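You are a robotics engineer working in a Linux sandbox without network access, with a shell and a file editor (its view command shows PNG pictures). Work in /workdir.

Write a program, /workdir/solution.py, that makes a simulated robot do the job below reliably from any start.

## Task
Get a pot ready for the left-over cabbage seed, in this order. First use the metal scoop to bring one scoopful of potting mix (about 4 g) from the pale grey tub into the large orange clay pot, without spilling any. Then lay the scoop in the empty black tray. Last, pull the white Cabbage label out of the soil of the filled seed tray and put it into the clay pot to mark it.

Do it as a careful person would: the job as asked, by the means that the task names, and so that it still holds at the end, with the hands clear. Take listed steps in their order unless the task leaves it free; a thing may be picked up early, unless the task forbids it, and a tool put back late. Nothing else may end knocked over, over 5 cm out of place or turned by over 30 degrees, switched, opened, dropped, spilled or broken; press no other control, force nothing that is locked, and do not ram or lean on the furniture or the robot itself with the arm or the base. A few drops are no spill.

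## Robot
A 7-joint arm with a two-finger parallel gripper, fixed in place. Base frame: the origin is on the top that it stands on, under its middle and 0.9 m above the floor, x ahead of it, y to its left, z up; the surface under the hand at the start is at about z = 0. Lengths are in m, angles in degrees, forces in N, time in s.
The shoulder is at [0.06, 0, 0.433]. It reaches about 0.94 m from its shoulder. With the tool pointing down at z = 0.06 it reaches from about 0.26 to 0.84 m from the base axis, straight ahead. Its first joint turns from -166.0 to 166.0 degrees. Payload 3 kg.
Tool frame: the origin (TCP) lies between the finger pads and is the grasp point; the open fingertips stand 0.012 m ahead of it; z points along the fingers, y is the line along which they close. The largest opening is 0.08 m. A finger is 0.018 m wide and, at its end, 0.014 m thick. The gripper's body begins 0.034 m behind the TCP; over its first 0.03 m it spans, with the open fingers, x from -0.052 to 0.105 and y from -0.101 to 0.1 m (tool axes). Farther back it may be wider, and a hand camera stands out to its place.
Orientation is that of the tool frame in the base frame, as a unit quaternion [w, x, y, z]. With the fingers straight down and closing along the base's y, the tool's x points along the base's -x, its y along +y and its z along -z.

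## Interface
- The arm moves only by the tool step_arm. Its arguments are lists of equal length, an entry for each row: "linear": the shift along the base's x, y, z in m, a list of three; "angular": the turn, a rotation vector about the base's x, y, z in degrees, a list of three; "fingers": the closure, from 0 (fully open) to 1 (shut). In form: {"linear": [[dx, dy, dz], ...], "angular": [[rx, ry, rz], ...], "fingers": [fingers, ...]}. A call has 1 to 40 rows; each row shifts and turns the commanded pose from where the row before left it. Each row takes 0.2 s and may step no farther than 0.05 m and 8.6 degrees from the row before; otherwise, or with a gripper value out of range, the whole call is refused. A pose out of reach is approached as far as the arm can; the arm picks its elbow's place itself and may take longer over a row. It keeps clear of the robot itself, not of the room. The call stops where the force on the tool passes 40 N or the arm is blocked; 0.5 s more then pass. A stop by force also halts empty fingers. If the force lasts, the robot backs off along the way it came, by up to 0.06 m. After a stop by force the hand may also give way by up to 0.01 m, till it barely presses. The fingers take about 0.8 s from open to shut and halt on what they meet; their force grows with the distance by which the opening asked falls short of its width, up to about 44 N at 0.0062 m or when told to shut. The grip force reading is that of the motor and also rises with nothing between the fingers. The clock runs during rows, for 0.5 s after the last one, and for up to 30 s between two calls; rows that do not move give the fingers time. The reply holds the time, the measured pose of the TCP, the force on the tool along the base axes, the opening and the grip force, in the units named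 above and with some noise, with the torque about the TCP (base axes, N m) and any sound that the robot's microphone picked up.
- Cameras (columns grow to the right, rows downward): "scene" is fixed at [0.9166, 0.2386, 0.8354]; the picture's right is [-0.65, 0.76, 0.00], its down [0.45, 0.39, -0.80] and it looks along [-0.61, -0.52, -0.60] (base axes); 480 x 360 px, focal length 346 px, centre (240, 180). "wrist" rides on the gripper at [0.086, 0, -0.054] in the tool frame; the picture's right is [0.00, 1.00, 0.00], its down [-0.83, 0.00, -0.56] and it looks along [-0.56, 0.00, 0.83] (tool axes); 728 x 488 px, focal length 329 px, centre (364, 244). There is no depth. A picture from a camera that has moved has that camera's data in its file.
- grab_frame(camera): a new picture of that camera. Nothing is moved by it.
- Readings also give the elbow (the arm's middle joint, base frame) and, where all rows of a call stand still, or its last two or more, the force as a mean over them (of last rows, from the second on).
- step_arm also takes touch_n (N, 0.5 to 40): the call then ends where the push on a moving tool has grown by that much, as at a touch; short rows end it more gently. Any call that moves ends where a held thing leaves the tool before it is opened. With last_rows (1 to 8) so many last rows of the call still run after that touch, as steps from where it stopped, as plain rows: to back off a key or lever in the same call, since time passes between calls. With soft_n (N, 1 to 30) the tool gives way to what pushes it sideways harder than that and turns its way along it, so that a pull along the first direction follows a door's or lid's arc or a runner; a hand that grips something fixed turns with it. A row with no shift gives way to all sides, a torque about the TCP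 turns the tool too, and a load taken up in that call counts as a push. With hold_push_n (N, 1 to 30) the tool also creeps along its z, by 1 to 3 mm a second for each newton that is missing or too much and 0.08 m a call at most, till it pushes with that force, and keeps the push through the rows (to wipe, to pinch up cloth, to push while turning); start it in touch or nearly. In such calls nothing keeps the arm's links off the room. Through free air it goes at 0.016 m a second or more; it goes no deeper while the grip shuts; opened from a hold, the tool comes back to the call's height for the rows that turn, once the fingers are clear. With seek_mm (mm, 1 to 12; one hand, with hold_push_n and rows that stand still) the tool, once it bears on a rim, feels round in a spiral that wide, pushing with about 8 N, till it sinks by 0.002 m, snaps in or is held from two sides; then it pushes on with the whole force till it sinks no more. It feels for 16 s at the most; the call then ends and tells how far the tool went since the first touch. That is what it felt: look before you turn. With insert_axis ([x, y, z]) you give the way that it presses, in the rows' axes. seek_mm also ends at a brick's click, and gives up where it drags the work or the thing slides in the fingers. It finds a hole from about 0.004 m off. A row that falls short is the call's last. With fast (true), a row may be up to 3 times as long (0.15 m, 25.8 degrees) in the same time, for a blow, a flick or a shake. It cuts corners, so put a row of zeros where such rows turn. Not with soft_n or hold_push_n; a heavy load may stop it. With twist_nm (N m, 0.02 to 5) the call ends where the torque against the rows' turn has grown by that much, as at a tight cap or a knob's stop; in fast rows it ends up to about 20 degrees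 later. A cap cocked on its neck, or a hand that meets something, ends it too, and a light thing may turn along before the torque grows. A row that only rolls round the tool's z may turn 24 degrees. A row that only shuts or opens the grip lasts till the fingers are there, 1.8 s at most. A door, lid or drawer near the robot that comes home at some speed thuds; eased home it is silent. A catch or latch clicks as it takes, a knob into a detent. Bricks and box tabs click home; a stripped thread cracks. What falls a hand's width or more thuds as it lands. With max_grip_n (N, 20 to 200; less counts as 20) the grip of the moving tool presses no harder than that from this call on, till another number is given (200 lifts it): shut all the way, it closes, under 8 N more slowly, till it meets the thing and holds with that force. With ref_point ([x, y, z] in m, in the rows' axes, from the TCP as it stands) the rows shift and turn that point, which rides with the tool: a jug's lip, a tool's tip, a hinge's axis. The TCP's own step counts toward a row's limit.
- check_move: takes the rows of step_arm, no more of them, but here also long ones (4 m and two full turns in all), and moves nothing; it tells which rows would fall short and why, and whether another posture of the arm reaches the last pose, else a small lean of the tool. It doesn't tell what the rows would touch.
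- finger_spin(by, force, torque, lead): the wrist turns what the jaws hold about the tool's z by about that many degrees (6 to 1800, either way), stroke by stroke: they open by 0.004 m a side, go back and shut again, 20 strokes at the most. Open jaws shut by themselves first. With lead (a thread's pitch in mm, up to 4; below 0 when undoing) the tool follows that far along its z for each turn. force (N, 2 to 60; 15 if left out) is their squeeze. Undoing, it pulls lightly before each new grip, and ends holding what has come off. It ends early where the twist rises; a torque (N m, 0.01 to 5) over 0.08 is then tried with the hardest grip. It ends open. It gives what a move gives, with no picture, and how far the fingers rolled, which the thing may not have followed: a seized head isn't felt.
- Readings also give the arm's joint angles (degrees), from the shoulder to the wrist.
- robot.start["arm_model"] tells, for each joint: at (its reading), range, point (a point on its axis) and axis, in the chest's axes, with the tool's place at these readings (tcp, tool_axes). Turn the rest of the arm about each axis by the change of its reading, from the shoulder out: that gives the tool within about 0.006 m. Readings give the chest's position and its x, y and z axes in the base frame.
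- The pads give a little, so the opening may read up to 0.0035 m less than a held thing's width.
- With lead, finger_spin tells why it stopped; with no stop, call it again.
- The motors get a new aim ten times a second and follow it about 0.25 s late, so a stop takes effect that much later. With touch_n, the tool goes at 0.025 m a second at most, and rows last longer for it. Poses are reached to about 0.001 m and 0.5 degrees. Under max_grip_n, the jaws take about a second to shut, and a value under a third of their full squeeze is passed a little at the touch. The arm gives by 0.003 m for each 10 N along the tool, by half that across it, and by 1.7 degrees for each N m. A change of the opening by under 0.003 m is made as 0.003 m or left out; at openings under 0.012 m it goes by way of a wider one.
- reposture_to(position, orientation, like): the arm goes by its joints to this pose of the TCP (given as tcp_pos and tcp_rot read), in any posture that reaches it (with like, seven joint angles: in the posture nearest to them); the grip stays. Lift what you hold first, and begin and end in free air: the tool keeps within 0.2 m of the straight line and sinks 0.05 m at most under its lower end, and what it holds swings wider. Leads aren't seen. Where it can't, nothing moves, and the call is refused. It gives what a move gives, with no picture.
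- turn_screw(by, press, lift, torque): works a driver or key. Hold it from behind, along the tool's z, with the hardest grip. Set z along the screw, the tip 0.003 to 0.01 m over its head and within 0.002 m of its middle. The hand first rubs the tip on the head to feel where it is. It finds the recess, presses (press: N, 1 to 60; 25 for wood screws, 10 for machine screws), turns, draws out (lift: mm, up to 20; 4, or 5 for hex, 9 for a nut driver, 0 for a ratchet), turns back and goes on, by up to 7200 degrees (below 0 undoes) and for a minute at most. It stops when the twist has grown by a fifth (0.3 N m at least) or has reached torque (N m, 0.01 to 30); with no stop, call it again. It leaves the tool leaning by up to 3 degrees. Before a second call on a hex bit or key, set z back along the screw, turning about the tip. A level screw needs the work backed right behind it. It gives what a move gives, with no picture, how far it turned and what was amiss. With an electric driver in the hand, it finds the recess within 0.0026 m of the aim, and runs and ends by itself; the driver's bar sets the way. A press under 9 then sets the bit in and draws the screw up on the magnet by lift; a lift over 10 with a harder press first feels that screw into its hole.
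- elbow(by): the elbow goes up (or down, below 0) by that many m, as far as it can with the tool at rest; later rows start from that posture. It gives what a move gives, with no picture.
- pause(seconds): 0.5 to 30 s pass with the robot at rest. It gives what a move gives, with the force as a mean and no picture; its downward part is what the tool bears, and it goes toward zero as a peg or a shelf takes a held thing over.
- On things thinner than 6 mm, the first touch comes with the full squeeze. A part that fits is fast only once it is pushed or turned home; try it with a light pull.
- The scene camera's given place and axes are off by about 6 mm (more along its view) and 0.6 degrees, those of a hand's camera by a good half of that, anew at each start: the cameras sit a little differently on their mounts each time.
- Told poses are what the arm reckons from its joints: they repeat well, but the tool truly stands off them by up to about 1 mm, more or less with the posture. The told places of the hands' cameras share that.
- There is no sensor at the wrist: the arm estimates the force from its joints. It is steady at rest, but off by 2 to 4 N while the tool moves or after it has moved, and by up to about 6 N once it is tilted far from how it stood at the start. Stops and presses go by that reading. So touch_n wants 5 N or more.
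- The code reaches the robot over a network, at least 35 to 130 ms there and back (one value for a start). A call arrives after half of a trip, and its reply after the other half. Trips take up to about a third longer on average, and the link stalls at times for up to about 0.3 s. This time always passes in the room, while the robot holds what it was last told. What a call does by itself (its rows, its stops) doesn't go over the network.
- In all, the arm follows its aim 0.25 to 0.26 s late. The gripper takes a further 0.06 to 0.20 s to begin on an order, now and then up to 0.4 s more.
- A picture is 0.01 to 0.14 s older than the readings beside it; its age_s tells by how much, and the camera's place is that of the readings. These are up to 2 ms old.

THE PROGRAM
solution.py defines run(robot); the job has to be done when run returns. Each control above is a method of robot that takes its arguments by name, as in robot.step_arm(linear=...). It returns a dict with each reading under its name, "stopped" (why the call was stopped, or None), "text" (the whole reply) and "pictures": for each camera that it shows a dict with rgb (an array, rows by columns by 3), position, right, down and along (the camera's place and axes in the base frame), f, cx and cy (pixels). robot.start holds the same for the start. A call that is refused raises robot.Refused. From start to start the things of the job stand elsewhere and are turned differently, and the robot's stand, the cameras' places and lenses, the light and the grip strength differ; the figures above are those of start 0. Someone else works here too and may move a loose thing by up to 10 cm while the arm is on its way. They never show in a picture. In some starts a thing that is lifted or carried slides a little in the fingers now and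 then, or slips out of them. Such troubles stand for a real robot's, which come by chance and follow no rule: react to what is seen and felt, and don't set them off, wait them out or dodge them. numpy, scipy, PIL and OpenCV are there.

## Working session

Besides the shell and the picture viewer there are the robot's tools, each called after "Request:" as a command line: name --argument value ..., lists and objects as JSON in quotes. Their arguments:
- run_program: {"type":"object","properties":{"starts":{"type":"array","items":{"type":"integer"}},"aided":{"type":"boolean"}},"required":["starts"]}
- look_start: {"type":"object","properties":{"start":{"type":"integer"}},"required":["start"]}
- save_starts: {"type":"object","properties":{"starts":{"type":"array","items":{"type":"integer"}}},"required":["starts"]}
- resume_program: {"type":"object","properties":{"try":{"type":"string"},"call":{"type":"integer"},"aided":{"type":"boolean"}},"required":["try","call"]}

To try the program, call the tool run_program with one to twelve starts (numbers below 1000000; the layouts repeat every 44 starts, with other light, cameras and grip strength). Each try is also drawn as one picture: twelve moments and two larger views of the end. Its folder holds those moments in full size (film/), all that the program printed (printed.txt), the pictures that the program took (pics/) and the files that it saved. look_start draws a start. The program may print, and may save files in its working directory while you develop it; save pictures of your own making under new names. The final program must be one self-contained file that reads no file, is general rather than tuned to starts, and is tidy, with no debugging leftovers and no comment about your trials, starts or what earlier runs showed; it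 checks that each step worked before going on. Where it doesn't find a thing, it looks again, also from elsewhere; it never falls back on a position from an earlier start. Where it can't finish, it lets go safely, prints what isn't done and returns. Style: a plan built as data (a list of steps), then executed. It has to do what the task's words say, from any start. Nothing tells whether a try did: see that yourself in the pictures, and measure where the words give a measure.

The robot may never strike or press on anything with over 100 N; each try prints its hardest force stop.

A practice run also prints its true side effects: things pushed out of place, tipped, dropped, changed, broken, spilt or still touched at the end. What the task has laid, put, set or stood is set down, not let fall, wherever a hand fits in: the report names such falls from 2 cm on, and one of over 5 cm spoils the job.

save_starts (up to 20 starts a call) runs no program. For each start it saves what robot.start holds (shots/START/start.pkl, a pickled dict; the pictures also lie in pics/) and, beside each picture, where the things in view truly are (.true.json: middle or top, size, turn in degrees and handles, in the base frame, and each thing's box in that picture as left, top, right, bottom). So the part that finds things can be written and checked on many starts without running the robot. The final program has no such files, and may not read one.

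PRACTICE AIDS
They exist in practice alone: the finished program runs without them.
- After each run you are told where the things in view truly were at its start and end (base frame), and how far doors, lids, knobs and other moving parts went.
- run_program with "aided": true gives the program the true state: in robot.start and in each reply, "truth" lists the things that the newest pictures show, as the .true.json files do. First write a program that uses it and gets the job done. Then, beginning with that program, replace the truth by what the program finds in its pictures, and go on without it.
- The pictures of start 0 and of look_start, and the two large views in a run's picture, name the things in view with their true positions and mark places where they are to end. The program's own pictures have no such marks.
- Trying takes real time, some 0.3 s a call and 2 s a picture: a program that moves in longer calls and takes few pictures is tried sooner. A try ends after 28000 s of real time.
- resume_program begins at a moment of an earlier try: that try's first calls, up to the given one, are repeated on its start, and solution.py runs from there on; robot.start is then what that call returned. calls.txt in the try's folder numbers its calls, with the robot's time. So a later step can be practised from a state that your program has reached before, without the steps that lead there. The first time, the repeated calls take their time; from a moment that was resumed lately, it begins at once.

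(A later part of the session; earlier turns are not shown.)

```bash
cd /workdir; cat src/10_geom.py src/15_things.py src/20_arm.py src/30_motion.py
```

```text
from collections import Counter
from contextlib import suppress
from dataclasses import dataclass, field, replace
from itertools import product

import cv2
import numpy as np
from scipy.spatial import ConvexHull
from scipy.spatial.transform import Rotation


# ---------------------------------------------------------------- poses (4 x 4 matrices)

def shift(x=0.0, y=0.0, z=0.0):
    pose = np.eye(4)
    pose[:3, 3] = x, y, z
    return pose


def turn(axis, degrees):
    i, j = {'x': (1, 2), 'y': (2, 0), 'z': (0, 1)}[axis]
    c, s = np.cos(np.radians(degrees)), np.sin(np.radians(degrees))
    pose = np.eye(4)
    pose[[i, i, j, j], [i, j, i, j]] = c, -s, s, c
    return pose


def placed(point, yaw=0.0, pitch=0.0, roll=0.0):
    """A pose at a point; a positive pitch dips its x axis."""
    return shift(*point) @ turn('z', yaw) @ turn('y', pitch) @ turn('x', roll)


def nudges(amounts):
    """Poses from rows of a shift and a rotation vector in degrees."""
    poses = np.tile(np.eye(4), np.shape(amounts)[:-1] + (1, 1))
    poses[..., :3, 3] = amounts[..., :3]
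    poses[..., :3, :3] = Rotation.from_rotvec(amounts[..., 3:], degrees=True).as_matrix()
    return poses


def inverse(pose):
    return np.linalg.inv(pose)


def carry(pose, points):
    return np.asarray(points) @ np.swapaxes(pose[..., :3, :3], -1, -2) + pose[..., None, :3, 3]


def difference(start, end):
    """Shift and rotation vector (radians) from one pose, or stack of poses, to another."""
    spin = end[..., :3, :3] @ np.swapaxes(start[..., :3, :3], -1, -2)
    return end[..., :3, 3] - start[..., :3, 3], Rotation.from_matrix(spin).as_rotvec()


def between(start, end, step=0.03, angle=7.0):
    """Evenly spaced poses after start, up to and with end; works on stacks too."""
    start, end = np.broadcast_arrays(start, end)
    line, spin = difference(start, end)
    count = int(np.ceil(max(np.linalg.norm(line, axis=-1).max() / step,
                            np.degrees(np.linalg.norm(spin, axis=-1).max()) / angle, 1e-3)))
    poses = []
    for part in np.arange(1, count + 1) / count:
        pose = start.copy()
        pose[..., :3, 3] += line * part
        pose[..., :3, :3] = Rotation.from_rotvec(spin * part).as_matrix() @ start[..., :3, :3]
        poses.append(pose)
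    return poses


def heading(vector):
    return float(np.degrees(np.arctan2(vector[1], vector[0])))


def levelled(pose):
    return placed(pose[:3, 3], heading(pose[:3, 0]))


def unit(degrees):
    return np.array([np.cos(np.radians(degrees)), np.sin(np.radians(degrees)), 0.0])


def wrap(degrees):
    return (degrees + 180.0) % 360.0 - 180.0


# ---------------------------------------------------------------- the things of the job (m)

VESSELS = {'tub': dict(rim=0.078, foot=0.055, height=0.112, wall=0.0012),
           'pot': dict(rim=0.078, foot=0.048, height=0.14, wall=0.008),
           'green pot': dict(rim=0.042, foot=0.03, height=0.089, wall=0.003)}
TRAY_HALF = np.array([0.27, 0.1375, 0.0])
TRAY_FLOOR, TRAY_HEIGHT, SEED_TRAY_HEIGHT = 0.006, 0.057, 0.082

GRAIN_WIDTH = 0.0055
MIX_PER_AREA = 6450.0  # grams of spread mix to a square metre of what its dark grains hide

# The scoop's frame lies where the handle joins the bowl: x to the lip, z out of the bowl.
SCOOP_REST = shift(z=0.0246) @ turn('x', -11)
SCOOP_LIP = np.array([0.13, 0.0, -0.0175])
BOWL = np.array([  # x, half width, height of the rim, height of the keel
    (0.0, 0.0353, 0.0083, -0.023), (0.03, 0.0368, 0.0089, -0.0235), (0.06, 0.0377, 0.0096, -0.0235),
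    (0.08, 0.0375, 0.0081, -0.0235), (0.095, 0.0365, 0.0046, -0.0235), (0.108, 0.0337, -0.0006, -0.023),
    (0.119, 0.0267, -0.007, -0.0215), (0.127, 0.0169, -0.0121, -0.019), (0.13, 0.004, -0.017, -0.0175)])
HANDLE = np.array([  # x, height of the axis, radius
    (-0.003, -0.002, 0.0079), (-0.0216, -0.001, 0.0076), (-0.0324, -0.0005, 0.0089), (-0.043, 0.0, 0.0101),
    (-0.053, 0.0005, 0.0108), (-0.068, 0.0015, 0.0111), (-0.078, 0.002, 0.0106)])


def bowl_point(x, across):
    """Points of the bowl's skin; across runs from -1 at the right rim to 1 at the left."""
    width, rim, keel = (np.interp(x, BOWL[:, 0], BOWL[:, i]) for i in (1, 2, 3))
    sweep = 2 * np.arctan2(rim - keel, width)
    radius = width / np.sin(sweep)
    return np.stack(np.broadcast_arrays(x, radius * np.sin(sweep * across),
                                        keel + radius * (1 - np.cos(sweep * across))), axis=-1)


SCOOP_BALLS = np.array([(*bowl_point(x, across), 0.0) for x in (0, 0.03, 0.06, 0.09, 0.115, 0.128)
                        for across in (-1, -0.5, 0, 0.5, 1)] + [(x, 0, z, r) for x, z, r in HANDLE])
SCOOP_MIDDLE = shift(0.02)

# The label's frame lies in the middle of its top edge: x out of its face, z along it and up.
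LABEL_TOP = 0.142
LABEL_BALLS = np.array([(0, y, z, 0.001) for y in (-0.012, 0.012) for z in np.linspace(0, -0.1, 6)])


# ---------------------------------------------------------------- the arm's shape and kinematics

SHOULDER = np.array([0.06, 0.0, 0.433])
LINKS = [shift(*SHOULDER), turn('x', -90), turn('x', 90) @ shift(z=0.316), shift(0.0825) @ turn('x', 90),
         shift(-0.0825) @ turn('x', -90) @ shift(z=0.384), turn('x', 90), shift(0.088) @ turn('x', 90)]
FLANGE_TO_TOOL = shift(z=0.207) @ turn('z', 135)
JOINT_SIGN = np.array([1, 1, 1, -1, 1, -1, 1])
JOINT_ZERO = np.array([0, 0, 0, 0, 0, 180, 45])
JOINT_LOW = np.array([-164, -99, -164, 27, -164, -33, -209])
JOINT_HIGH = np.array([164, 99, 164, 174, 164, 179, 119])
DOWN = turn('y', 180)
HAND_CAMERA = shift(0.0862, 0, -0.0542) @ turn('y', -34.2) @ turn('z', 90)

# Balls (x, y, z, radius) that cover the links, by the index of the link's frame; 7 is the tool.
ARM_BALLS = {
    3: [(0, 0, -0.04, 0.06), (0, 0, 0.05, 0.06), (-0.08, 0.095, 0, 0.06)],
    4: [(0, 0.03, 0, 0.052), (0, 0.082, 0, 0.05), (0, 0, -0.22, 0.058), (0, 0.052, -0.17, 0.045),
        (0, 0.085, -0.11, 0.035), (0, 0.09, -0.06, 0.038)],
    5: [(0, 0, 0.009, 0.052), (0.088, 0.035, 0, 0.048), (0.088, -0.015, 0, 0.048)],
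    6: [(0, 0, 0.07, 0.046), (0.025, 0.045, 0.082, 0.025), (0.045, 0.025, 0.082, 0.025),
        (0.042, 0.06, 0.085, 0.02), (0.06, 0.042, 0.085, 0.02)],
    7: [(0, y, z, r) for y in (-0.078, -0.047, -0.016, 0.016, 0.047, 0.078)
        for z, r in ((-0.056, 0.024), (-0.08, 0.028))]
       + [(0.092, 0, -0.063, 0.023), (0.06, 0, -0.085, 0.012), (-0.038, 0, -0.066, 0.02),
          (-0.038, 0, -0.088, 0.02)],
}


def frames(joints):
    """Frames of the seven links and the tool for a stack of postures (degrees)."""
    angle = np.radians(joints * JOINT_SIGN + JOINT_ZERO)
    spin = np.tile(np.eye(4), angle.shape + (1, 1))
    spin[..., 0, 0] = spin[..., 1, 1] = np.cos(angle)
    spin[..., 1, 0] = np.sin(angle)
    spin[..., 0, 1] = -np.sin(angle)
    chain = [LINKS[0] @ spin[:, 0]]
    for i in range(1, 7):
        chain.append(chain[-1] @ LINKS[i] @ spin[:, i])
    return np.stack(chain + [chain[-1] @ FLANGE_TO_TOOL], axis=1)


def follow(joints, goals, rounds):
    """Postures that reach the goals by least joint motion, as the arm does, and their misses (m)."""
    for left in range(rounds, -1, -1):
        chain = frames(joints)
        error = np.concatenate(difference(chain[:, 7], goals), axis=1)
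        if not left:
            return joints, np.linalg.norm(error * [1, 1, 1, 0.2, 0.2, 0.2], axis=1)
        axes = chain[:, :7, :3, 2] * JOINT_SIGN[:, None]
        rates = np.concatenate([np.cross(axes, chain[:, 7:, :3, 3] - chain[:, :7, :3, 3]), axes], axis=2)
        square = np.swapaxes(rates, 1, 2) @ rates + 2e-5 * np.eye(6)
        step = np.degrees(rates @ np.linalg.solve(square, error[..., None]))[..., 0]
        step /= np.maximum(1, np.abs(step).max(axis=1, keepdims=True) / 25)
        joints = np.clip(joints + step, JOINT_LOW, JOINT_HIGH)


def postures(goals, tries, near):
    """Several postures for each goal, one of them sought from near: the goals' indices and the postures."""
    index = np.repeat(np.arange(len(goals)), tries)
    rng = np.random.default_rng(0)
    seeds = rng.uniform([-50, -20, -70, 50, -120, -20, -200], [50, 80, 70, 160, 120, 130, 110], (len(index), 7))
    seeds[:, 0] += np.degrees(np.arctan2(goals[index, 1, 3], goals[index, 0, 3] - SHOULDER[0]))
    seeds[::tries] = near
    joints, miss = follow(np.clip(seeds, JOINT_LOW, JOINT_HIGH), goals[index], 22)
    return index[miss < 5e-4], joints[miss < 5e-4]


def joint_room(joints):
    return np.minimum(joints - JOINT_LOW, JOINT_HIGH - joints).min(axis=1)


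def finger_balls(opening):
    y = opening / 2
    return [(0, side * (y + out), z, r) for side in (-1, 1)
            for out, z, r in ((0.007, 0.003, 0.009), (0.012, -0.02, 0.012))]


# ---------------------------------------------------------------- room for the arm

def box_gap(points, pose, half):
    over = np.abs((points - pose[:3, 3]) @ pose[:3, :3]) - half
    return np.linalg.norm(np.maximum(over, 0), axis=-1) + np.minimum(over.max(axis=-1), 0)


def rod_gap(points, start, end, radius):
    along = np.asarray(end) - start
    part = np.clip(((points - start) * along).sum(-1) / (along * along).sum(-1), 0, 1)
    return np.linalg.norm(points - start - part[..., None] * along, axis=-1) - radius


def vessel_gap(points, pose, shape):
    flat = np.stack([np.linalg.norm(points[..., :2] - pose[:2, 3], axis=-1), points[..., 2]], axis=-1)
    wall = shape['wall'] / 2
    return rod_gap(flat, np.array([shape['foot'] - wall, 0]),
                   [shape['rim'] - wall, shape['height'] - wall], wall)


def stand_gap(points):
    return np.minimum.reduce([
        box_gap(points, shift(-0.022, 0.045, 0.085), [0.173, 0.172, 0.016]),
        rod_gap(points, np.array([0, 0, 0.0]), [0, 0, 0.02], 0.13),
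        rod_gap(points, np.array([-0.16, 0.165, 0.1]), [-0.16, 0.165, 1.4], 0.04),
        rod_gap(points, np.array([0.06, 0, 0.1]), [0.06, 0, 0.16], 0.078),
        rod_gap(points, np.array([0.06, 0, 0.16]), SHOULDER, 0.066)])


def things_gap(points, scene):
    """Distance from points to the stand and the things whose places are known."""
    gaps = [stand_gap(points)]
    gaps += [vessel_gap(points, scene[name], shape) for name, shape in VESSELS.items() if name in scene]
    if 'seed tray' in scene:
        gaps.append(box_gap(points, scene['seed tray'], TRAY_HALF + [0, 0, SEED_TRAY_HEIGHT]))
    if 'tray' in scene:
        outside = box_gap(points, scene['tray'], TRAY_HALF + [0, 0, TRAY_HEIGHT])
        hollow = box_gap(points, scene['tray'], TRAY_HALF + [-0.025, -0.025, 9])
        gaps.append(np.maximum(outside, -hollow))
    return np.minimum.reduce(gaps)


def room_gap(points, scene):
    return np.minimum(points[..., 2], things_gap(points, scene))


def clearance(joints, scene, extra=()):
    """Least distance from the arm, and from extra balls in the tool frame, to anything else."""
    chain = frames(joints)
    least = np.full(len(joints), np.inf)
    for link, balls in ARM_BALLS.items():
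        balls = np.array(list(balls) + list(extra if link == 7 else ()))
        points = carry(chain[:, link], balls[:, :3])
        gap = room_gap(points, scene)
        if link >= 5:
            across = chain[:, 1, None, :3, 2] * 0.07
            gap = np.minimum.reduce([gap, rod_gap(points, SHOULDER - across, SHOULDER + across, 0.065),
                                     rod_gap(points, SHOULDER, chain[:, 2, None, :3, 3], 0.065)])
        if link == 7:
            gap = np.minimum(gap, rod_gap(points, chain[:, 3, None, :3, 3], chain[:, 4, None, :3, 3], 0.045))
        least = np.minimum(least, (gap - balls[:, 3]).min(axis=1))
    return least


# ---------------------------------------------------------------- planning and moving

class Setback(Exception):
    """A step went wrong in a way that another attempt may mend."""


class Unreachable(Setback):
    """The arm cannot make a move."""


class Shifted(Setback):
    """What the hand holds has to be taken anew."""


def dense(keys, step=0.04, angle=8.0):
    return [pose for start, end in zip(keys, keys[1:]) for pose in between(start, end, step, angle)]


def rows_along(path):
    """How many rows at full stride it takes to follow path[:][i]."""
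    steps = [difference(start, end) for start, end in zip(path, path[1:])]
    return sum(np.maximum(np.linalg.norm(line, axis=-1) / 0.04, np.linalg.norm(spin, axis=-1) / 0.14)
               for line, spin in steps)


def rehearse(joints, index, path, scene, balls, gap):
    """Follow path[:][index] from each posture: costs (inf where it fails) and end postures."""
    cost, joints = np.zeros(len(joints)), joints.copy()
    for goals in path:
        live = np.flatnonzero(np.isfinite(cost))
        if not len(live):
            break
        after, miss = follow(joints[live], goals[index[live]], 3)
        free, room = clearance(after, scene, balls), joint_room(after)
        stride = np.abs(after - joints[live]).max(axis=1)
        twist = (after[:, 2] / 150) ** 2 + (after[:, 4] / 200) ** 2 + np.exp(-np.abs(after[:, 1]) / 6) / 3
        strain = np.exp(-np.clip(free, 0, 1) / 0.012) + np.exp(-room / 8) + (stride / 30) ** 2 + twist
        fine = (miss < 1e-3) & (free > gap) & (room > 2.5) & (stride < 24)
        cost[live] += np.where(fine, strain / len(path), np.inf)
        joints[live] = after
    return cost, joints


def cheapest(cost, count):
    return np.argsort(cost)[:min(count, np.isfinite(cost).sum())]


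@dataclass
class Moves:
    """Alternative moves: number i goes through keys[:][i]. Balls are what rides with the tool."""
    keys: list
    prices: np.ndarray = 0.0
    balls: list = ()
    gap: float = 0.003

    def __post_init__(self):
        self.keys = np.array(self.keys)
        self.prices = np.broadcast_to(self.prices, self.keys.shape[1])

    def __getitem__(self, i):
        return list(self.keys[:, i])

    def cost_from(self, joints, index, scene, lenience=0.0):
        path = dense([self.keys[0], *self.keys])
        cost, after = rehearse(joints, index, path, scene, self.balls, max(self.gap - lenience, 0.001))
        return cost + self.prices[index], after

    def options(self, scene, near, tries):
        """Postures at the first key from which the move can be made: number, posture, cost, end posture."""
        tool = np.array(ARM_BALLS[7] + list(self.balls))
        free = (room_gap(carry(self.keys, tool[:, :3]), scene) - tool[:, 3]).min(axis=(0, 2))
        fit = np.flatnonzero(free > self.gap)
        if not len(fit):
            return fit, np.zeros((0, 7)), np.zeros(0), np.zeros((0, 7))
        index, joints = postures(self.keys[0, fit], max(3, tries // len(fit)), near)
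        cost, after = self.cost_from(joints, fit[index], scene)
        best = cheapest(cost, len(cost))
        return fit[index[best]], joints[best], cost[best], after[best]

    def possible(self, scene, near, tries):
        """The numbers of the moves that can be made, cheapest first, and their costs."""
        index, _, cost, _ = self.options(scene, near, tries)
        first = np.sort(np.unique(index, return_index=True)[1])
        return index[first], cost[first]

    def onward(self, joints, scene):
        """Costs, by posture and move, of going straight to the move and making it."""
        source, index = np.divmod(np.arange(len(joints) * len(self.prices)), len(self.prices))
        link = [frames(joints)[source, 7], self.keys[0, index]]
        cost, there = rehearse(joints[source], np.arange(len(index)), dense(link), scene, self.balls, self.gap)
        live = np.isfinite(cost)
        cost[live] += self.cost_from(there[live], index[live], scene)[0]
        return (cost + rows_along(link) / 150).reshape(len(joints), -1)


def ranked(cost, after, then, scene, count):
    """The cheapest of some plans, with the cost of going on from their end postures."""
    best = cheapest(cost, count)
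    if then is None or not len(best):
        return best
    return best[cheapest(cost[best] + then.onward(after[best], scene).min(axis=1), count)]


def steered(start, goals, detours):
    """Tool poses that lead the arm from a posture toward each goal posture, by way of a detour."""
    middles = np.clip((start + goals) / 2 + detours, JOINT_LOW + 10, JOINT_HIGH - 10)
    joints, way = np.tile(start, (len(goals), 1)), []
    for target in (middles, goals):
        for left in range(int(np.abs(target - joints).max() / 10) + 2, 0, -1):
            way.append(frames(joints + (target - joints) / left)[:, 7])
            joints = follow(joints, way[-1], 2)[0]
    return way


class Arm:
    """The robot's controls, in terms of poses."""

    def __init__(self, robot):
        self.robot = robot
        self.reading = robot.start
        self.aim = self.pose
        self.fingers = 1.0 - round(min(self.opening, 0.08) / 0.08, 2)
        self.held = []
        self.chance = np.random.default_rng(1)

    @property
    def pose(self):
        pose = shift(*self.reading['tcp_pos'])
        pose[:3, :3] = Rotation.from_quat(np.roll(self.reading['tcp_rot'], -1)).as_matrix()
        return pose

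    @property
    def joints(self):
        return np.array(self.reading['joint angles'], float)

    @property
    def opening(self):
        return self.reading['gripper_width']

    def note(self, reading):
        self.reading = reading
        stopped = reading['stopped'] or ''
        if stopped or 'is now the measured' in reading['text']:
            self.aim = self.pose
        if self.held and ('left the tool' in stopped or self.opening < 0.0003):
            self.held = []
            raise Setback('it slipped out of the fingers')
        return stopped

    def rows(self, path):
        line, spin = difference(np.array([self.aim] + path[:-1]), np.array(path))
        return dict(linear=line.tolist(), angular=np.degrees(spin).tolist(), fingers=[self.fingers] * len(path))

    def move(self, keys, step=0.04, angle=8.0, **limits):
        """Go through the poses in straight lines. With touch_n, tells whether something was met."""
        path = dense([self.aim, *keys], step, angle)
        for first in range(0, len(path), 40):
            part = path[first:first + 40]
            rows, self.aim = self.rows(part), part[-1]
            stopped = self.note(self.robot.step_arm(**rows, **limits))
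            if stopped and 'touch_n' in limits:
                return True
            if stopped:
                raise Setback(f'the arm stopped: {stopped}')
        if np.linalg.norm(self.pose[:3, 3] - path[-1][:3, 3]) > 0.012:
            raise Setback('the arm fell short of its aim')
        return False

    def open(self, width):
        self.held = []
        self.set_fingers(1.0 - width / 0.08)

    def set_fingers(self, closure):
        self.fingers = closure
        self.note(self.robot.step_arm(**self.rows([self.aim])))

    def wait(self, seconds):
        self.note(self.robot.pause(seconds=seconds))

    def glide(self, moves, scene):
        """Go gently, in a straight line, to the first pose of the cheapest move. Gives its number."""
        for number in cheapest(moves.onward(self.joints[None], scene)[0], 4):
            if self.within_reach(moves[number]):
                self.move(moves[number][:1], 0.025, 5)
                return number
        raise Unreachable('there is no straight way there')

    def approach(self, moves, scene, then=None):
        """Choose a move that leaves one of then possible, and travel to its first pose. Gives its number."""
        index, goals, cost, after = moves.options(scene, self.joints, 900)
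        best = ranked(cost + np.linalg.norm(goals - self.joints, axis=1) / 800, after, then, scene, 80)
        if not len(best):
            raise Unreachable('it is out of reach')
        for sway in (0, 25, 40, 40, 55, 55, 55, 70, 70, 70, 85, 85):
            some = np.resize(best, 160) if sway else best
            way = steered(self.joints, goals[some], self.chance.normal(0, sway, (len(some), 7)))
            cost, there = self.rehearsed(way, scene, 0.025)
            own, after = moves.cost_from(there, index[some], scene)
            cost = cost + own + rows_along([self.aim] + way) / (80 if self.held else 150)
            for i in ranked(cost, after, then, scene, 16)[:6]:
                travel, number = self.thinned([poses[i] for poses in way]), index[some[i]]
                if self.is_free(travel, scene) and self.within_reach(travel + moves[number][1:]):
                    self.move(travel)
                    left = moves.cost_from(self.joints[None], np.array([number]), scene, 0.003)[0][0]
                    if np.isfinite(left) and self.within_reach(moves[number]):
                        return number
                    break
        raise Unreachable('no way there was found for the arm')

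    def rehearsed(self, way, scene, gap):
        """Costs and end postures of some ways from here, which keep a gap or at least the present one."""
        balls, count = finger_balls(self.opening) + self.held, len(way[0])
        gap = min(gap, clearance(self.joints[None], scene, balls)[0] - 0.002)
        return rehearse(np.tile(self.joints, (count, 1)), np.arange(count), way, scene, balls, gap)

    def is_free(self, keys, scene):
        """Rehearse one way in steps so short that no thin rim can hide between two of them."""
        way = np.array(dense([self.aim, *keys], 0.02, 5))[:, None]
        return np.isfinite(self.rehearsed(way, scene, 0.018)[0][0])

    def thinned(self, way):
        """The way without the poses that lie less than a row beyond the one before."""
        kept = [self.aim]
        for pose, ahead in zip(way, way[1:]):
            if rows_along([kept[-1], ahead]) > 1:
                kept.append(pose)
        return kept[1:] + way[-1:]

    def within_reach(self, keys):
        try:
            return 'would fall short' not in self.robot.check_move(**self.rows(dense([self.aim, *keys], 1, 90)[:40]))
        except self.robot.Refused:
            return True
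```

```bash
cd /workdir; cat src/40_views.py src/50_find.py
```

```text
# ---------------------------------------------------------------- pictures

def corners(low, high):
    return np.array(list(product(*zip(low, high))))


def white_of(picture):
    """The colour of the whitest things in a picture, which always shows the white fingers."""
    pixels = picture['rgb'].reshape(-1, 3)
    least = pixels.min(axis=1)
    return np.median(pixels[least >= np.percentile(least, 94)], axis=0)


def edge_field(lab, blur):
    """Edges as complex numbers at twice the angle of their normal, measured against their surroundings."""
    smooth = cv2.GaussianBlur(lab, (0, 0), blur)
    edges = (((cv2.Sobel(smooth, -1, 1, 0) + 1j * cv2.Sobel(smooth, -1, 0, 1)) * (blur / 8)) ** 2).sum(axis=-1)
    strength = np.abs(edges).astype(np.float32)
    return edges / (0.4 * strength + cv2.GaussianBlur(strength, (0, 0), 2.5 * blur) + 0.4)


def planes(numbers):
    return np.stack([numbers.real, numbers.imag], axis=-1).astype(np.float32)


class View:
    """A picture of the hand's camera; mount is the correction to the camera's told pose."""

    def __init__(self, picture, white, mount):
        self.rgb = np.ascontiguousarray(picture['rgb'])
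        self.told = shift(*picture['position'])
        axes = np.column_stack([picture[axis] for axis in ('right', 'down', 'along')])
        self.told[:3, :3] = Rotation.from_matrix(axes).as_matrix()
        self.mount, self.focal = mount, picture['f']
        self.centre = np.array([picture['cx'], picture['cy']]) - 0.5
        self.tool = self.told @ inverse(HAND_CAMERA)
        self.lab = cv2.cvtColor(np.minimum(self.rgb / white * 0.9, 1).astype(np.float32), cv2.COLOR_RGB2Lab)
        self.clear = np.pad(np.ones(np.array(self.rgb.shape[:2]) - 6, np.float32), 3)
        self.fields = {}

    def hide_robot(self, opening):
        for side in (-1, 1):
            near = side * (opening / 2 - 0.001)
            self.hide(carry(self.tool, np.vstack([corners((-0.01, near, -0.01), (0.01, near + side * 0.017, 0.014)),
                                                  corners((-0.012, near, -0.034), (0.012, near + side * 0.03, -0.02))])))
        self.hide(corners((-0.195, -0.125, 0.07), (0.15, 0.215, 0.1)))
        return self

    @property
    def camera(self):
        return self.told @ self.mount

    def project(self, points):
        """Pixels of points, as complex numbers: column + row * 1j."""
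        local = (points - self.camera[:3, 3]) @ self.camera[:3, :3]
        depth = np.maximum(local[..., 2], 0.01)
        return (local[..., 0] + 1j * local[..., 1]) * (self.focal / depth) + complex(*self.centre)

    def outline(self, points):
        """Mask of the convex outline of some points."""
        mask = np.zeros(self.clear.shape, np.uint8)
        pixels = self.project(points[(points - self.camera[:3, 3]) @ self.camera[:3, 2] > 0.01])
        if len(pixels) > 2:
            hull = cv2.convexHull(np.column_stack([pixels.real, pixels.imag]).round().astype(np.int32))
            cv2.fillConvexPoly(mask, hull, 1)
        return mask

    def hide(self, points):
        self.clear *= 1 - cv2.dilate(self.outline(points), np.ones((7, 7), np.uint8))

    def sample(self, image, pixels):
        """Values of an image at pixels; zero outside it."""
        flat = pixels.reshape(-1, pixels.shape[-1]).astype(np.complex64)
        values = cv2.remap(image, flat.real.copy(), flat.imag.copy(), cv2.INTER_LINEAR)
        return values.reshape(pixels.shape + image.shape[2:])

    def edges(self, blur):
        if blur not in self.fields:
            self.fields[blur] = planes(edge_field(self.lab, blur))
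        return self.fields[blur]

    def tinted(self, tint):
        if tint not in self.fields:
            self.fields[tint] = tint(*cv2.split(cv2.GaussianBlur(self.lab, (0, 0), 1.5))).astype(np.float32)
        return self.fields[tint]


# ---------------------------------------------------------------- finding things by their outlines and colours

def ramp(values, zero, one):
    return np.clip((values - zero) / (one - zero), 0, 1)


def anything(light, red, yellow):
    return np.ones_like(light)


def orange(light, red, yellow):
    return ramp(red, 9, 17) * ramp(yellow, 6, 14)


def green(light, red, yellow):
    return ramp(red, -2, -8)


def pale(light, red, yellow):
    return ramp(light, 35, 52) * ramp(np.hypot(red, yellow - 2), 14, 8)


def silver(light, red, yellow):
    return ramp(light, 25, 45) * ramp(np.hypot(red - 1, yellow + 2), 13, 7)


def black(light, red, yellow):
    return ramp(light, 52, 42) * ramp(light, -10, 12) * ramp(red + yellow, 7, 2)


def brown(light, red, yellow):
    return ramp(light, 52, 44) * ramp(light, 12, 19) * ramp(red + yellow, 6, 12)


def wire(points, radius=0.0):
    """Edges along a line of points, as rows: place, direction and the offset of the outline from the line."""
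    points = np.array(points, float)
    steps = np.diff(points, axis=0)
    radius = np.broadcast_to(radius, len(points))
    return np.column_stack([points[:-1] + steps / 2, steps / np.linalg.norm(steps, axis=1, keepdims=True),
                            (radius[:-1] + radius[1:]) / 2])


def ring(radius, height, count=48):
    return np.array([unit(angle) * radius + [0, 0, height] for angle in np.linspace(0, 360, count + 1)])


def rectangle(half_length, half_width, height, spacing=0.015, rounding=0.015):
    sides = []
    for quarter, (out, along) in enumerate(2 * [(half_length, half_width), (half_width, half_length)]):
        ends = [(out, side * (along - rounding), height) for side in (-1, 1)]
        sides.append(wire(carry(turn('z', 90 * quarter), np.linspace(*ends, int(2 * along / spacing)))))
    return np.vstack(sides)


@dataclass
class Look:
    """How a thing shows: its edges, points of its skin with their tint, and how it may lie on the bench."""
    edges: np.ndarray
    skin: np.ndarray
    tint: object
    least_edge: float
    freedom: tuple
    yaws: tuple = (0,)
    rest: np.ndarray = field(default_factory=shift)


def vessel_look(shape, tint, least_edge):
    rim, height = shape['rim'], shape['height']
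    edges = np.vstack([wire(ring(rim, height - 0.001)), wire(ring(rim - shape['wall'], height, 24))])
    return Look(edges, ring(rim - shape['wall'] / 2 - 0.002, height - 0.002, 24), tint, least_edge,
                (0.004, 0.004, 0, 0, 0, 0))


def tray_look(half_length, half_width, height, floor, tint):
    skin = np.array(list(product(np.arange(-7, 8, 2) / 8 * half_length, np.arange(-3, 4, 2) / 4 * half_width, [floor])))
    return Look(rectangle(half_length, half_width, height), skin, tint, 0.5,
                (0.004, 0.004, 0, 0, 0, 1), np.arange(0, 180, 1.5))


def scoop_look():
    along = np.r_[np.linspace(0, 0.108, 14), 0.114, 0.119, 0.123, 0.127, 0.129, 0.13]
    x = np.linspace(-0.012, -0.076, 13)
    axis, radius = np.column_stack([x, 0 * x, np.interp(-x, -HANDLE[:, 0], HANDLE[:, 1])]), np.interp(-x, -HANDLE[:, 0], HANDLE[:, 2])
    butt = [(-0.078 - 0.006 * np.cos(angle), 0.0106 * np.sin(angle), 0.002) for angle in np.linspace(-1.2, 1.2, 4)]
    edges = [wire(bowl_point(along, -1)), wire(bowl_point(along, 1)), wire(axis, radius), wire(axis, -radius), wire(butt),
             wire(np.linspace(bowl_point(0, -1), bowl_point(0, 1), 13))]
    skin = np.vstack([bowl_point(np.linspace(0.015, 0.1, 5)[:, None], np.linspace(-0.8, 0.8, 4)).reshape(-1, 3), axis[::2]])
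    return Look(np.vstack(edges), skin, silver, 0.5,
                (0.004, 0.004, 0, 10, 0, 3), np.arange(0, 360, 4), shift(z=SCOOP_REST[2, 3]))


def label_look():
    lines = [((0, -0.009, 0), (0, 0.009, 0))] + [((0, y, -0.004), (0, y, -0.054)) for y in (-0.012, 0.012)]
    skin = np.array(list(product([0], (-0.007, 0, 0.007), np.linspace(-0.006, -0.052, 6))))
    return Look(np.vstack([wire(np.linspace(*line, 11)) for line in lines]), skin, pale, 0.5,
                (0.003, 0.003, 0, 0, 0, 15), np.arange(0, 180, 15), shift(z=LABEL_TOP))


LOOKS = {'tub': vessel_look(VESSELS['tub'], pale, 0.42), 'pot': vessel_look(VESSELS['pot'], orange, 0.42),
         'green pot': vessel_look(VESSELS['green pot'], green, 0.4), 'scoop': scoop_look(), 'label': label_look(),
         'tray': tray_look(*TRAY_HALF[:2], TRAY_HEIGHT, 0.03, black),
         'seed tray': tray_look(0.262, 0.1305, SEED_TRAY_HEIGHT, SEED_TRAY_HEIGHT, brown)}


def agreement(look, poses, views, blur):
    """For each pose: how well edges and tint agree with the views, and how many whole views that rests on."""
    places = carry(poses, look.edges[:, :3])
    ahead = places + look.edges[:, 3:6] @ np.swapaxes(poses[:, :3, :3], 1, 2) * 0.001
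    edge, seen, tint, shown = np.zeros((4, len(poses)))
    for view in views:
        pixels = view.project(places)
        normal = (view.project(ahead) - pixels) * 1j
        normal /= np.abs(normal) + 1e-9
        depth = np.maximum((places - view.camera[:3, 3]) @ view.camera[:3, 2], 0.01)
        pixels = pixels + normal * look.edges[:, 6] * view.focal / depth
        clear = view.sample(view.clear, pixels)
        edge += (clear * (view.sample(view.edges(blur), pixels) * planes(normal ** 2)).sum(axis=-1)).mean(axis=1)
        seen += clear.mean(axis=1)
        pixels = view.project(carry(poses, look.skin))
        clear = view.sample(view.clear, pixels)
        tint += (clear * view.sample(view.tinted(look.tint), pixels)).mean(axis=1)
        shown += clear.mean(axis=1)
    return edge / (seen + 0.08), tint / (shown + 0.02), seen


@dataclass
class Fit:
    pose: np.ndarray
    edge: float
    tint: float
    seen: float

    def holds(self, look, seen):
        return self.edge > look.least_edge and self.edge + self.tint > 1.15 and self.seen > seen

    def is_missing(self):
        return self.seen > 0.2 and (self.edge < 0.28 or self.edge + self.tint < 1)


def fitted(look, pose, views, freedom=None, frame=None, blurs=(2, 2, 2, 1, 1, 1, 1, 1), count=160):
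    """The pose near a given one that agrees best with the views; it is free to shift and turn in a frame."""
    if frame is None:
        frame = levelled(pose)
    rng = np.random.default_rng(0)
    middle, spread = np.zeros(6), np.diag(np.array(freedom or look.freedom, float))
    for blur in blurs:
        amounts = middle + rng.normal(size=(count, len(spread))) @ spread
        amounts[0] = middle
        edge, tint, _ = agreement(look, frame @ nudges(amounts) @ inverse(frame) @ pose, views, blur)
        best = amounts[np.argsort(-edge - tint)[:count // 10]]
        spread = np.vstack([(best - middle) * np.sqrt(0.6 / len(best)), spread * 0.35])
        middle = best.mean(axis=0)
    pose = frame @ nudges(middle) @ inverse(frame) @ pose
    return Fit(pose, *(value[0] for value in agreement(look, pose[None], views, blurs[-1])))


def candidates(look, views, area, reach, count, cell=0.004):
    """The likeliest poses within reach (x, y) of an area's middle, by correlation with plan views."""
    places = carry(look.rest, np.vstack([look.edges[:, :3], look.skin]))
    normals = look.edges[:, 3:6] @ look.rest[:3, :3].T @ [1j, -1, 0]
    spots = places @ [1, 1j, 0] + np.pad(normals * look.edges[:, 6], (0, len(look.skin)))
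    heights = np.round(places[:, 2] / 0.008) * 0.008
    pad, half = int(np.abs(spots).max() / cell) + 1, (np.array(reach) / cell).astype(int)
    x, y = np.meshgrid(*(np.arange(-size, size + 1) * cell for size in half + pad))

    def plan(height):
        total = np.zeros(x.shape + (4,), np.float32)
        for view in views:
            pixels = view.project(carry(area, np.dstack([x, y, 0 * x + height])))
            edges = cv2.GaussianBlur(planes(edge_field(view.sample(view.lab, pixels), 0.7)), (0, 0), 0.7)
            clear = cv2.erode(view.sample(view.clear, pixels), None)
            total += np.dstack([edges, view.sample(view.tinted(look.tint), pixels), 0 * x + 1]) * clear[..., None]
        return cv2.split(total / (total[..., 3:] + 0.3))

    plans = {height: plan(height) for height in np.unique(heights)}
    best, best_yaw = np.full((2, *x[pad:-pad, pad:-pad].shape), -np.inf)
    for yaw in look.yaws:
        spin = np.exp(1j * np.radians(yaw))
        score = np.zeros(best.shape, np.float32)
        for i, (spot, height) in enumerate(zip(np.round(spots * spin / cell) + pad * (1 + 1j), heights)):
            window = tuple(slice(int(first), int(first) + size) for first, size in zip((spot.imag, spot.real), best.shape))
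            if i < len(normals):
                weight = (normals[i] * spin) ** 2 / len(normals)
                score += plans[height][0][window] * float(weight.real) + plans[height][1][window] * float(weight.imag)
            else:
                score += plans[height][2][window] * (0.6 / len(look.skin))
        best_yaw[score > best] = yaw
        best = np.maximum(best, score)
    peaks = np.argwhere(best == cv2.dilate(best, np.ones((7, 7))))
    return [area @ placed((*(peak[::-1] - half) * cell, 0), best_yaw[tuple(peak)]) @ look.rest
            for peak in peaks[np.argsort(-best[tuple(peaks.T)])[:count]]]


def found(look, views, area, reach, known=None):
    """The best fit in an area. A pose known from before is kept unless another is clearly better."""
    fits = [(fitted(look, pose, views), 0.0) for pose in candidates(look, views, area, reach, 5)]
    if known is not None:
        fits.append((fitted(look, known, views), 0.2))
    return max(fits, key=lambda entry: entry[0].edge + entry[0].tint + entry[1])[0]


def camera_mount(view):
    """The correction to the camera's told pose, from where the open fingers show in a picture."""
    lines = np.array([  # edges of one finger in the tool frame (mm)
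        [(8.8, 49, -6.2), (8.8, 49, 6.5)], [(8, 48.1, -6.5), (-8, 48.3, -6.5)], [(-8.8, 40.8, -6.4), (-8.8, 47.8, -6.4)],
        [(5, 42, 11.1), (5, 54, 11.1)], [(8.8, 53.9, -6.2), (8.8, 53.5, 6.5)], [(8.8, 55.4, -7.1), (10.5, 65, -23.7)],
        [(8.8, 48, -7.3), (10.5, 57.2, -23.8)], [(-8.8, 48.3, -6.5), (-10.5, 56.5, -21.2)]]) / 1000
    edges = np.vstack([wire(np.linspace(*line * [1, side, 1], 9)) for line in lines for side in (-1, 1)])
    look = Look(edges, edges[:1, :3], anything, 0.4, (0.003, 0.003, 0.005, 0, 0, 0.2))
    fit = fitted(look, view.tool, [view], frame=view.told, blurs=(8, 8, 4, 4, 4, 2, 2, 2, 1, 1, 1, 1), count=400)
    if fit.edge < look.least_edge:
        return np.eye(4)
    return inverse(view.told) @ view.tool @ inverse(fit.pose) @ view.told


def scoop_in_hand(view, grip):
    """The held scoop's pose, which may have slid or swung away from a known grip."""
    look, pose = replace(LOOKS['scoop'], tint=anything), view.tool @ inverse(grip)
    frame = shift(*view.tool[:3, 3] - pose[:3, 3]) @ pose
    best = None
    for swing in (0, 6, -6, 12, 18, 26):
        fit = fitted(look, frame @ turn('y', swing) @ inverse(frame) @ pose, [view], (0.003, 0.0007, 0.0015, 4, 2.5, 0.7),
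                     frame, blurs=(4, 4, 4, 2, 2, 2, 1, 1, 1), count=240)
        best = fit if best is None or fit.edge > best.edge else best
        if best.edge > 0.68:
            break
    return best


def load_of(view, scoop):
    """Grams of mix that show in the bowl, and the share of them that lies at the lip."""
    x = np.arange(0, 0.126, 0.0007)
    floor = carry(scoop, bowl_point(x[:, None], np.linspace(-0.7, 0.7, 80)) + [0, 0, GRAIN_WIDTH / 2])
    pixels = view.project(floor)
    left, right = view.project(carry(scoop, [(0.001, y, BOWL[0, 2]) for y in (0.03, -0.03)]))
    shown = (pixels.imag > 1) & (((pixels - left) / (right - left)).imag < -0.017)
    light = view.sample(view.lab[..., 0], pixels) * shown
    bright = np.percentile(light[shown], 80)
    bare = np.maximum(cv2.morphologyEx(light, cv2.MORPH_CLOSE, np.ones((71, 31))), 0.7 * bright)
    grain = np.median(np.r_[light[shown & (light < 0.42 * bare)], [0.18 * bright] * 100])
    dark = shown * ramp((light - grain) / (bare - grain), 0.27, 0.13)
    sight = floor - view.camera[:3, 3]
    sight /= np.linalg.norm(sight, axis=-1, keepdims=True)
    area = np.abs((np.cross(*np.gradient(floor, axis=(0, 1))) * sight).sum(axis=-1))
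    grams = (dark * area).sum(axis=1) * MIX_PER_AREA
    return grams.sum(), grams[x > 0.108].sum() / (grams.sum() + 0.1)


def label_shows_in(view, pot):
    """Whether something long and pale lies inside the pot."""
    shape = VESSELS['pot']
    inside = view.outline(carry(pot, ring(shape['rim'] - shape['wall'] - 0.004, shape['height']))) * view.clear
    light, red, yellow = cv2.split(view.lab)
    mask = (inside > 0) & (np.hypot(red, yellow) < 0.45 * light) & (light > 22)
    outlines = cv2.findContours(mask.astype(np.uint8), cv2.RETR_EXTERNAL, cv2.CHAIN_APPROX_SIMPLE)[0]
    longest = max((max(cv2.minAreaRect(outline)[1]) for outline in outlines), default=0)
    return longest / view.focal * np.linalg.norm(view.camera[:3, 3] - pot[:3, 3]) > 0.03
```

```bash
cd /workdir; cat src/60_moves.py
```

```text
# ---------------------------------------------------------------- grips and paths

def lifted(poses, *heights):
    return [shift(z=height) @ poses for height in heights]


def riding(balls, grip):
    """A held thing's balls in the tool frame; a grip is the tool's pose in the thing's frame."""
    return np.column_stack([carry(inverse(grip), balls[:, :3]), balls[:, 3]]).tolist()


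def handle_grip(back, lean, roll, flip, shallow=0.0):
    return shift(-back, 0, 0.001) @ turn('x', roll) @ shift(z=shallow) @ turn('y', -lean) @ turn('z', flip) @ DOWN


def dip_of(grip):
    """The angle by which the fingers point down across the scoop's length."""
    return np.degrees(np.arctan2(np.hypot(*grip[1:3, 2]), grip[0, 2]))


def working_grips():
    """Grips from behind, in which the hand's camera looks into the bowl."""
    choices = list(product((0.05, 0.043), (57, 53), (0, -11, 11, -22, 22)))
    return (np.array([handle_grip(back, lean, roll, 180) for back, lean, roll in choices]),
            np.array([(0.05 - back) * 20 + (57 - lean) / 20 + abs(roll) / 80 for back, lean, roll in choices]))


def fetching_grips():
    """Any grip on the handle's straight part, which serves to set the scoop elsewhere."""
    choices = list(product((0.054, 0.068), (-35, -15, 0, 25, 50), range(0, 360, 10), (0, 180), (0, 0.003)))
    return (np.array([handle_grip(*choice) for choice in choices]),
            np.array([4 * (back - 0.054) + abs(lean) / 300 + 30 * shallow for back, lean, _, _, shallow in choices]))


def label_grips():
    """Pinches of the label's faces at a top corner; a slight skew gains reach."""
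    choices = list(product((-1, 1), range(10, 91, 10), range(-20, 21, 4), (0, 180), (0.004, 0.008, 0.012)))
    grips = [shift(0, -side * aside, aside / 2 - 0.01) @ turn('z', side * 90 + skew) @ turn('y', dip + 90)
             @ turn('z', flip) for side, dip, skew, flip, aside in choices]
    return np.array(grips), np.array([(skew / 16) ** 2 + aside * 40 + (90 - dip) / 200
                                      for _, dip, skew, _, aside in choices])


# A path of the scoop lists, for its lip: the way ahead of a vessel's axis, the height, the pitch and the roll.
def hovering(shape):
    """Nose up over a vessel, where the camera sees the rim on both sides of the handle."""
    return 0.06, shape['height'] + 0.065, -10, 0


def digging_path(depth, top):
    """Down by the near wall and across the middle, so as not to shove the tub; then up, and far back."""
    return [hovering(VESSELS['tub']), (0, 0.16, 45, 0), (-0.012, 0.122, 60, 0), (-0.02, depth + 0.03, 66, 0),
            (-0.02, depth, 66, 0), (0.014, depth, 52, 0), (0.02, 0.05, 44, 0), (0.022, 0.08, 36, 0),
            (0.025, 0.14, 20, 0), (0.02, 0.18, -5, 0), (0.02, 0.21, -15, 0), (0.02, top, -30, 0), (0.02, top, -48, 0)]


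def pouring_path(shape, over):
    """The lip curls up and keeps mix back, so the scoop is rolled over as well as tipped."""
    path = [(0.01, 0.05, -8, 0), (0, 0.01, 18, 0), (0, -0.008, 35, 0), (0.012, -0.022, 47, np.copysign(30, over)),
            (0.015, -0.022, 47, over), (0.015, 0.06, 47, over)]
    return [hovering(shape)] + [(ahead, shape['height'] + height, pitch, roll) for ahead, height, pitch, roll in path]


def scoop_moves(paths, place, grip, prices=0.0):
    """Each of the paths at a place, from every side that faces the robot."""
    yaws = heading(place[:3, 3] - SHOULDER) + np.arange(-105, 106, 15)
    keys = [[placed(place[:3, 3], yaw) @ placed((ahead, 0, height), 0, pitch)
             @ shift(*-SCOOP_LIP) @ turn('x', roll) @ grip for ahead, height, pitch, roll in path]
            for yaw, path in product(yaws, paths)]
    return Moves(np.swapaxes(keys, 0, 1), np.resize(prices, len(keys)), finger_balls(0.022), gap=0.008)


def pouring_moves(scene, name, grip, rolls=(-140, 140)):
    paths = [pouring_path(VESSELS[name], over) for over in rolls]
    return scoop_moves(paths, scene[name], grip, (140 - np.abs(rolls)) / 50)


def looking_moves(target, bearing, back, height):
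    """Poses that show a target clear of the fingers, from above and back along a bearing."""
    tools, prices = [], []
    for swing, part, roll in product((0, -15, 15), (1, 0.75, 1.25), range(0, 360, 45)):
        eye = target - unit(bearing + swing) * back * part + [0, 0, height]
        dip = np.degrees(np.arctan2(height, back * part))
        tools.append(placed(eye, bearing + swing, dip + 90) @ turn('z', roll) @ turn('x', -8) @ inverse(HAND_CAMERA))
        prices.append(abs(swing) / 150 + abs(part - 1) / 3)
    return Moves([tools], np.array(prices), finger_balls(0.08), gap=0.03)


def scoop_room(poses, scene):
    """Distance from scoops in these poses to the things around them, the bench left aside."""
    points = carry(np.array(poses), SCOOP_BALLS[:, :3])
    return (things_gap(points, scene) - SCOOP_BALLS[:, 3]).min(axis=-1)


def headroom(poses, scene):
    """The least room that scoops have while they are lifted straight up."""
    return scoop_room(lifted(poses, 0.02, 0.05, 0.08, 0.11), scene).min(axis=0)


def on_bench(poses, scene):
    """Whether scoops in these poses lie between things that stand on the bench, and so away from its edges."""
    feet = [ring(0.13, 0), carry(scene['scoop'], SCOOP_BALLS[:, :3])]
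    feet += [carry(scene[name], corners(-TRAY_HALF, TRAY_HALF)) for name in ('tray', 'seed tray')]
    sides = ConvexHull(np.vstack(feet)[:, :2]).equations
    bowl = carry(poses, [(0, 0, 0), (0.08, 0, 0)])[..., :2]
    return (bowl @ sides[:, :2].T + sides[:, 2] < 0.001).all(axis=(-1, -2))


def route_is_free(route, scene):
    poses = np.array(dense(route, 0.02))
    room = scoop_room(poses, scene).min()
    return on_bench(poses, scene).all() and room > min(0.012, scoop_room(route[0], scene) - 0.002)


def grasping_moves(poses, grips, prices):
    tools = (poses[:, None] @ grips).reshape(-1, 4, 4)
    return Moves(lifted(tools, 0.11, 0.04, 0), np.tile(prices, len(poses)), finger_balls(0.044), gap=0.002)


def taking_moves(scene):
    return grasping_moves(scene['scoop'][None], *working_grips())


def regrasp_places(scene, near):
    """Free places between the stand and the tub where the scoop can be given a working grip, and their costs."""
    toward = shift(SHOULDER[0]) @ turn('z', heading(scene['tub'][:3, 3] - SHOULDER))
    spots = np.random.default_rng(0).uniform([0.15, -0.25, 0, 0, 0, -180], [0.6, 0.25, 0, 0, 0, 180], (12000, 6))
    poses = toward @ nudges(spots) @ inverse(SCOOP_MIDDLE) @ SCOOP_REST
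    poses = poses[on_bench(poses, scene) & (scoop_room(poses, scene) > 0.02)][:1200]
    room = headroom(poses, scene)
    poses, room = poses[room > 0.02], room[room > 0.02]
    moves = grasping_moves(poses, working_grips()[0][:1], [0.0])
    index, cost = replace(moves, gap=0.004).possible(scene, near, 2500)
    return poses[index[cost < 0.6]], (cost + np.exp(-room[index] / 0.02))[cost < 0.6]


def fetching_moves(scene, near):
    """Take the scoop any way that suits and set it down for a working grip."""
    scoop = scene['scoop']
    grips, prices = fetching_grips()
    index, prices = grasping_moves(scoop[None], grips, prices).possible(scene, near, 900)
    grips, prices = grips[index[prices < 1]][:30], prices[prices < 1][:30]
    places, costs = regrasp_places(scene, near)
    if not len(grips) or not len(places):
        raise Unreachable('the handle lies out of reach')
    costs = costs + rows_along([scoop, places]) / 60
    routes = []
    for i, lift in product(cheapest(costs, 60), (0.015, 0.15)):
        route = [scoop, shift(z=lift) @ scoop, *lifted(places[i], lift, 0.012, 0.001)]
        if route_is_free(route, scene):
            routes.append((route, costs[i] + lift * 5))
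    choices = list(product(zip(grips, prices), sorted(routes, key=lambda route: route[1])[:24]))
    keys = [lifted(scoop @ grip, 0.11, 0.04) + [pose @ grip for pose in route] + lifted(route[-1] @ grip, 0.11)
            for (grip, _), (route, _) in choices]
    if not choices:
        raise Unreachable('the scoop cannot be lifted here')
    prices = np.array([price + cost for (_, price), (_, cost) in choices])
    return Moves(np.swapaxes(keys, 0, 1), prices, finger_balls(0.044), gap=0.002)


def drawing_moves(scene, near):
    """Press the shut fingers into the bowl and draw the scoop out to where its handle lies free."""
    scoop = scene['scoop']
    floor = levelled(scoop) @ shift(z=BOWL[:, 3].min())
    presses = np.array([floor @ placed((x, 0, 0), toward, lean) @ turn('z', spin)
                        @ shift(z=0.012 + 0.007 * np.tan(np.radians(lean))) @ DOWN for x, lean, toward, spin
                        in product((0.05, 0.07), (10, 22, 33), range(0, 360, 20), (0, -25, 25, 180))])
    hand = [(0, y, -0.02, 0.012) for y in (-0.012, 0.012)]
    index, costs = Moves(lifted(presses, 0.09, 0), 0.0, hand, gap=0.004).possible(scene, near, 1500)
    pulls = []
    for bearing, length in product(range(0, 360, 15), (0.07, 0.1, 0.13, 0.16)):
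        pull = shift(*unit(bearing) * length)
        handle = carry(pull @ scoop, [(-0.04, 0, 0.04)])[0]
        cramp = max(0, 0.3 - np.hypot(*(handle - SHOULDER)[:2])) + max(0, 0.1 - things_gap(handle, scene))
        if route_is_free([scoop, pull @ scoop], scene):
            pulls.append((pull, 15 * cramp + 2 * length))
    choices = list(product(index[:30], sorted(pulls, key=lambda pull: pull[1])[:16]))
    if not choices:
        raise Unreachable('the scoop lies out of reach')
    keys = [lifted(presses[i], 0.09, 0.012, 0) + lifted(pull @ presses[i], 0, 0.11) for i, (pull, _) in choices]
    return Moves(np.swapaxes(keys, 0, 1), np.array([price for _, (_, price) in choices]), hand, gap=0.004)


def laying_moves(scene, grip):
    """A scoop that has sagged in the fingers meets the floor with its lip and swings back as it is lowered."""
    roll = np.clip(-np.degrees(np.arctan(grip[2, 1] / grip[1, 1])), -11, 11)
    poses = np.array([scene['tray'] @ placed((x, y, TRAY_FLOOR + SCOOP_REST[2, 3]), yaw, 0, roll) @ inverse(SCOOP_MIDDLE)
                      for x, y, yaw in product(np.linspace(-0.12, 0.12, 7), (-0.03, 0, 0.03), range(0, 360, 15))])
    room = scoop_room(poses, scene)
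    poses, room = poses[room > 0.02], room[room > 0.02]
    tools = poses @ grip @ turn('y', min(0.0, dip_of(grip) - 32))
    return Moves(lifted(tools, 0.15, 0.07, 0.014, 0.001), np.exp(-room / 0.025), finger_balls(0.04), gap=0.002)


def pulling_moves(scene):
    grips, prices = label_grips()
    return Moves(lifted(scene['label'] @ grips, 0.06, 0.045, 0.03, 0.015, 0), prices, finger_balls(0.026))


def sliding_moves(scene, pull):
    """Press the shut fingers on the middle of the seed tray and slide it over the bench."""
    tray = scene['seed tray']
    rim = carry(shift(*pull) @ tray, rectangle(*TRAY_HALF[:2], TRAY_HEIGHT)[:, :3])
    if things_gap(rim, {name: scene[name] for name in scene if name != 'seed tray'}).min() < 0.01:
        raise Unreachable('there is no room to slide the seed tray')
    middle = tray @ shift(z=SEED_TRAY_HEIGHT + 0.012)
    presses = np.array([middle @ turn('z', yaw) @ DOWN for yaw in range(0, 360, 20)])
    return Moves(lifted(presses, 0.11, 0.012, 0) + lifted(shift(*pull) @ presses, 0, 0.11))


def planting_moves(scene, grip):
    """The label as deep in the pot as the hand allows."""
    turns = [placed((0, 0, 0), yaw, pitch, roll) @ shift(z=0.05) @ grip
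             for yaw, pitch, roll in product(range(0, 360, 20), (0, -20, 20), range(-75, 76, 15))]
    choices = list(product(np.arange(0.066, 0.125, 0.007), [tool for tool in turns if tool[2, 2] < -0.7]))
    tools = np.array([scene['pot'] @ shift(z=height) @ tool for height, tool in choices])
    return Moves(lifted(tools, 0.17, 0.08, 0.02, 0), np.array([height * 40 for height, _ in choices]),
                 finger_balls(0.014) + riding(LABEL_BALLS, grip), gap=0.005)
```

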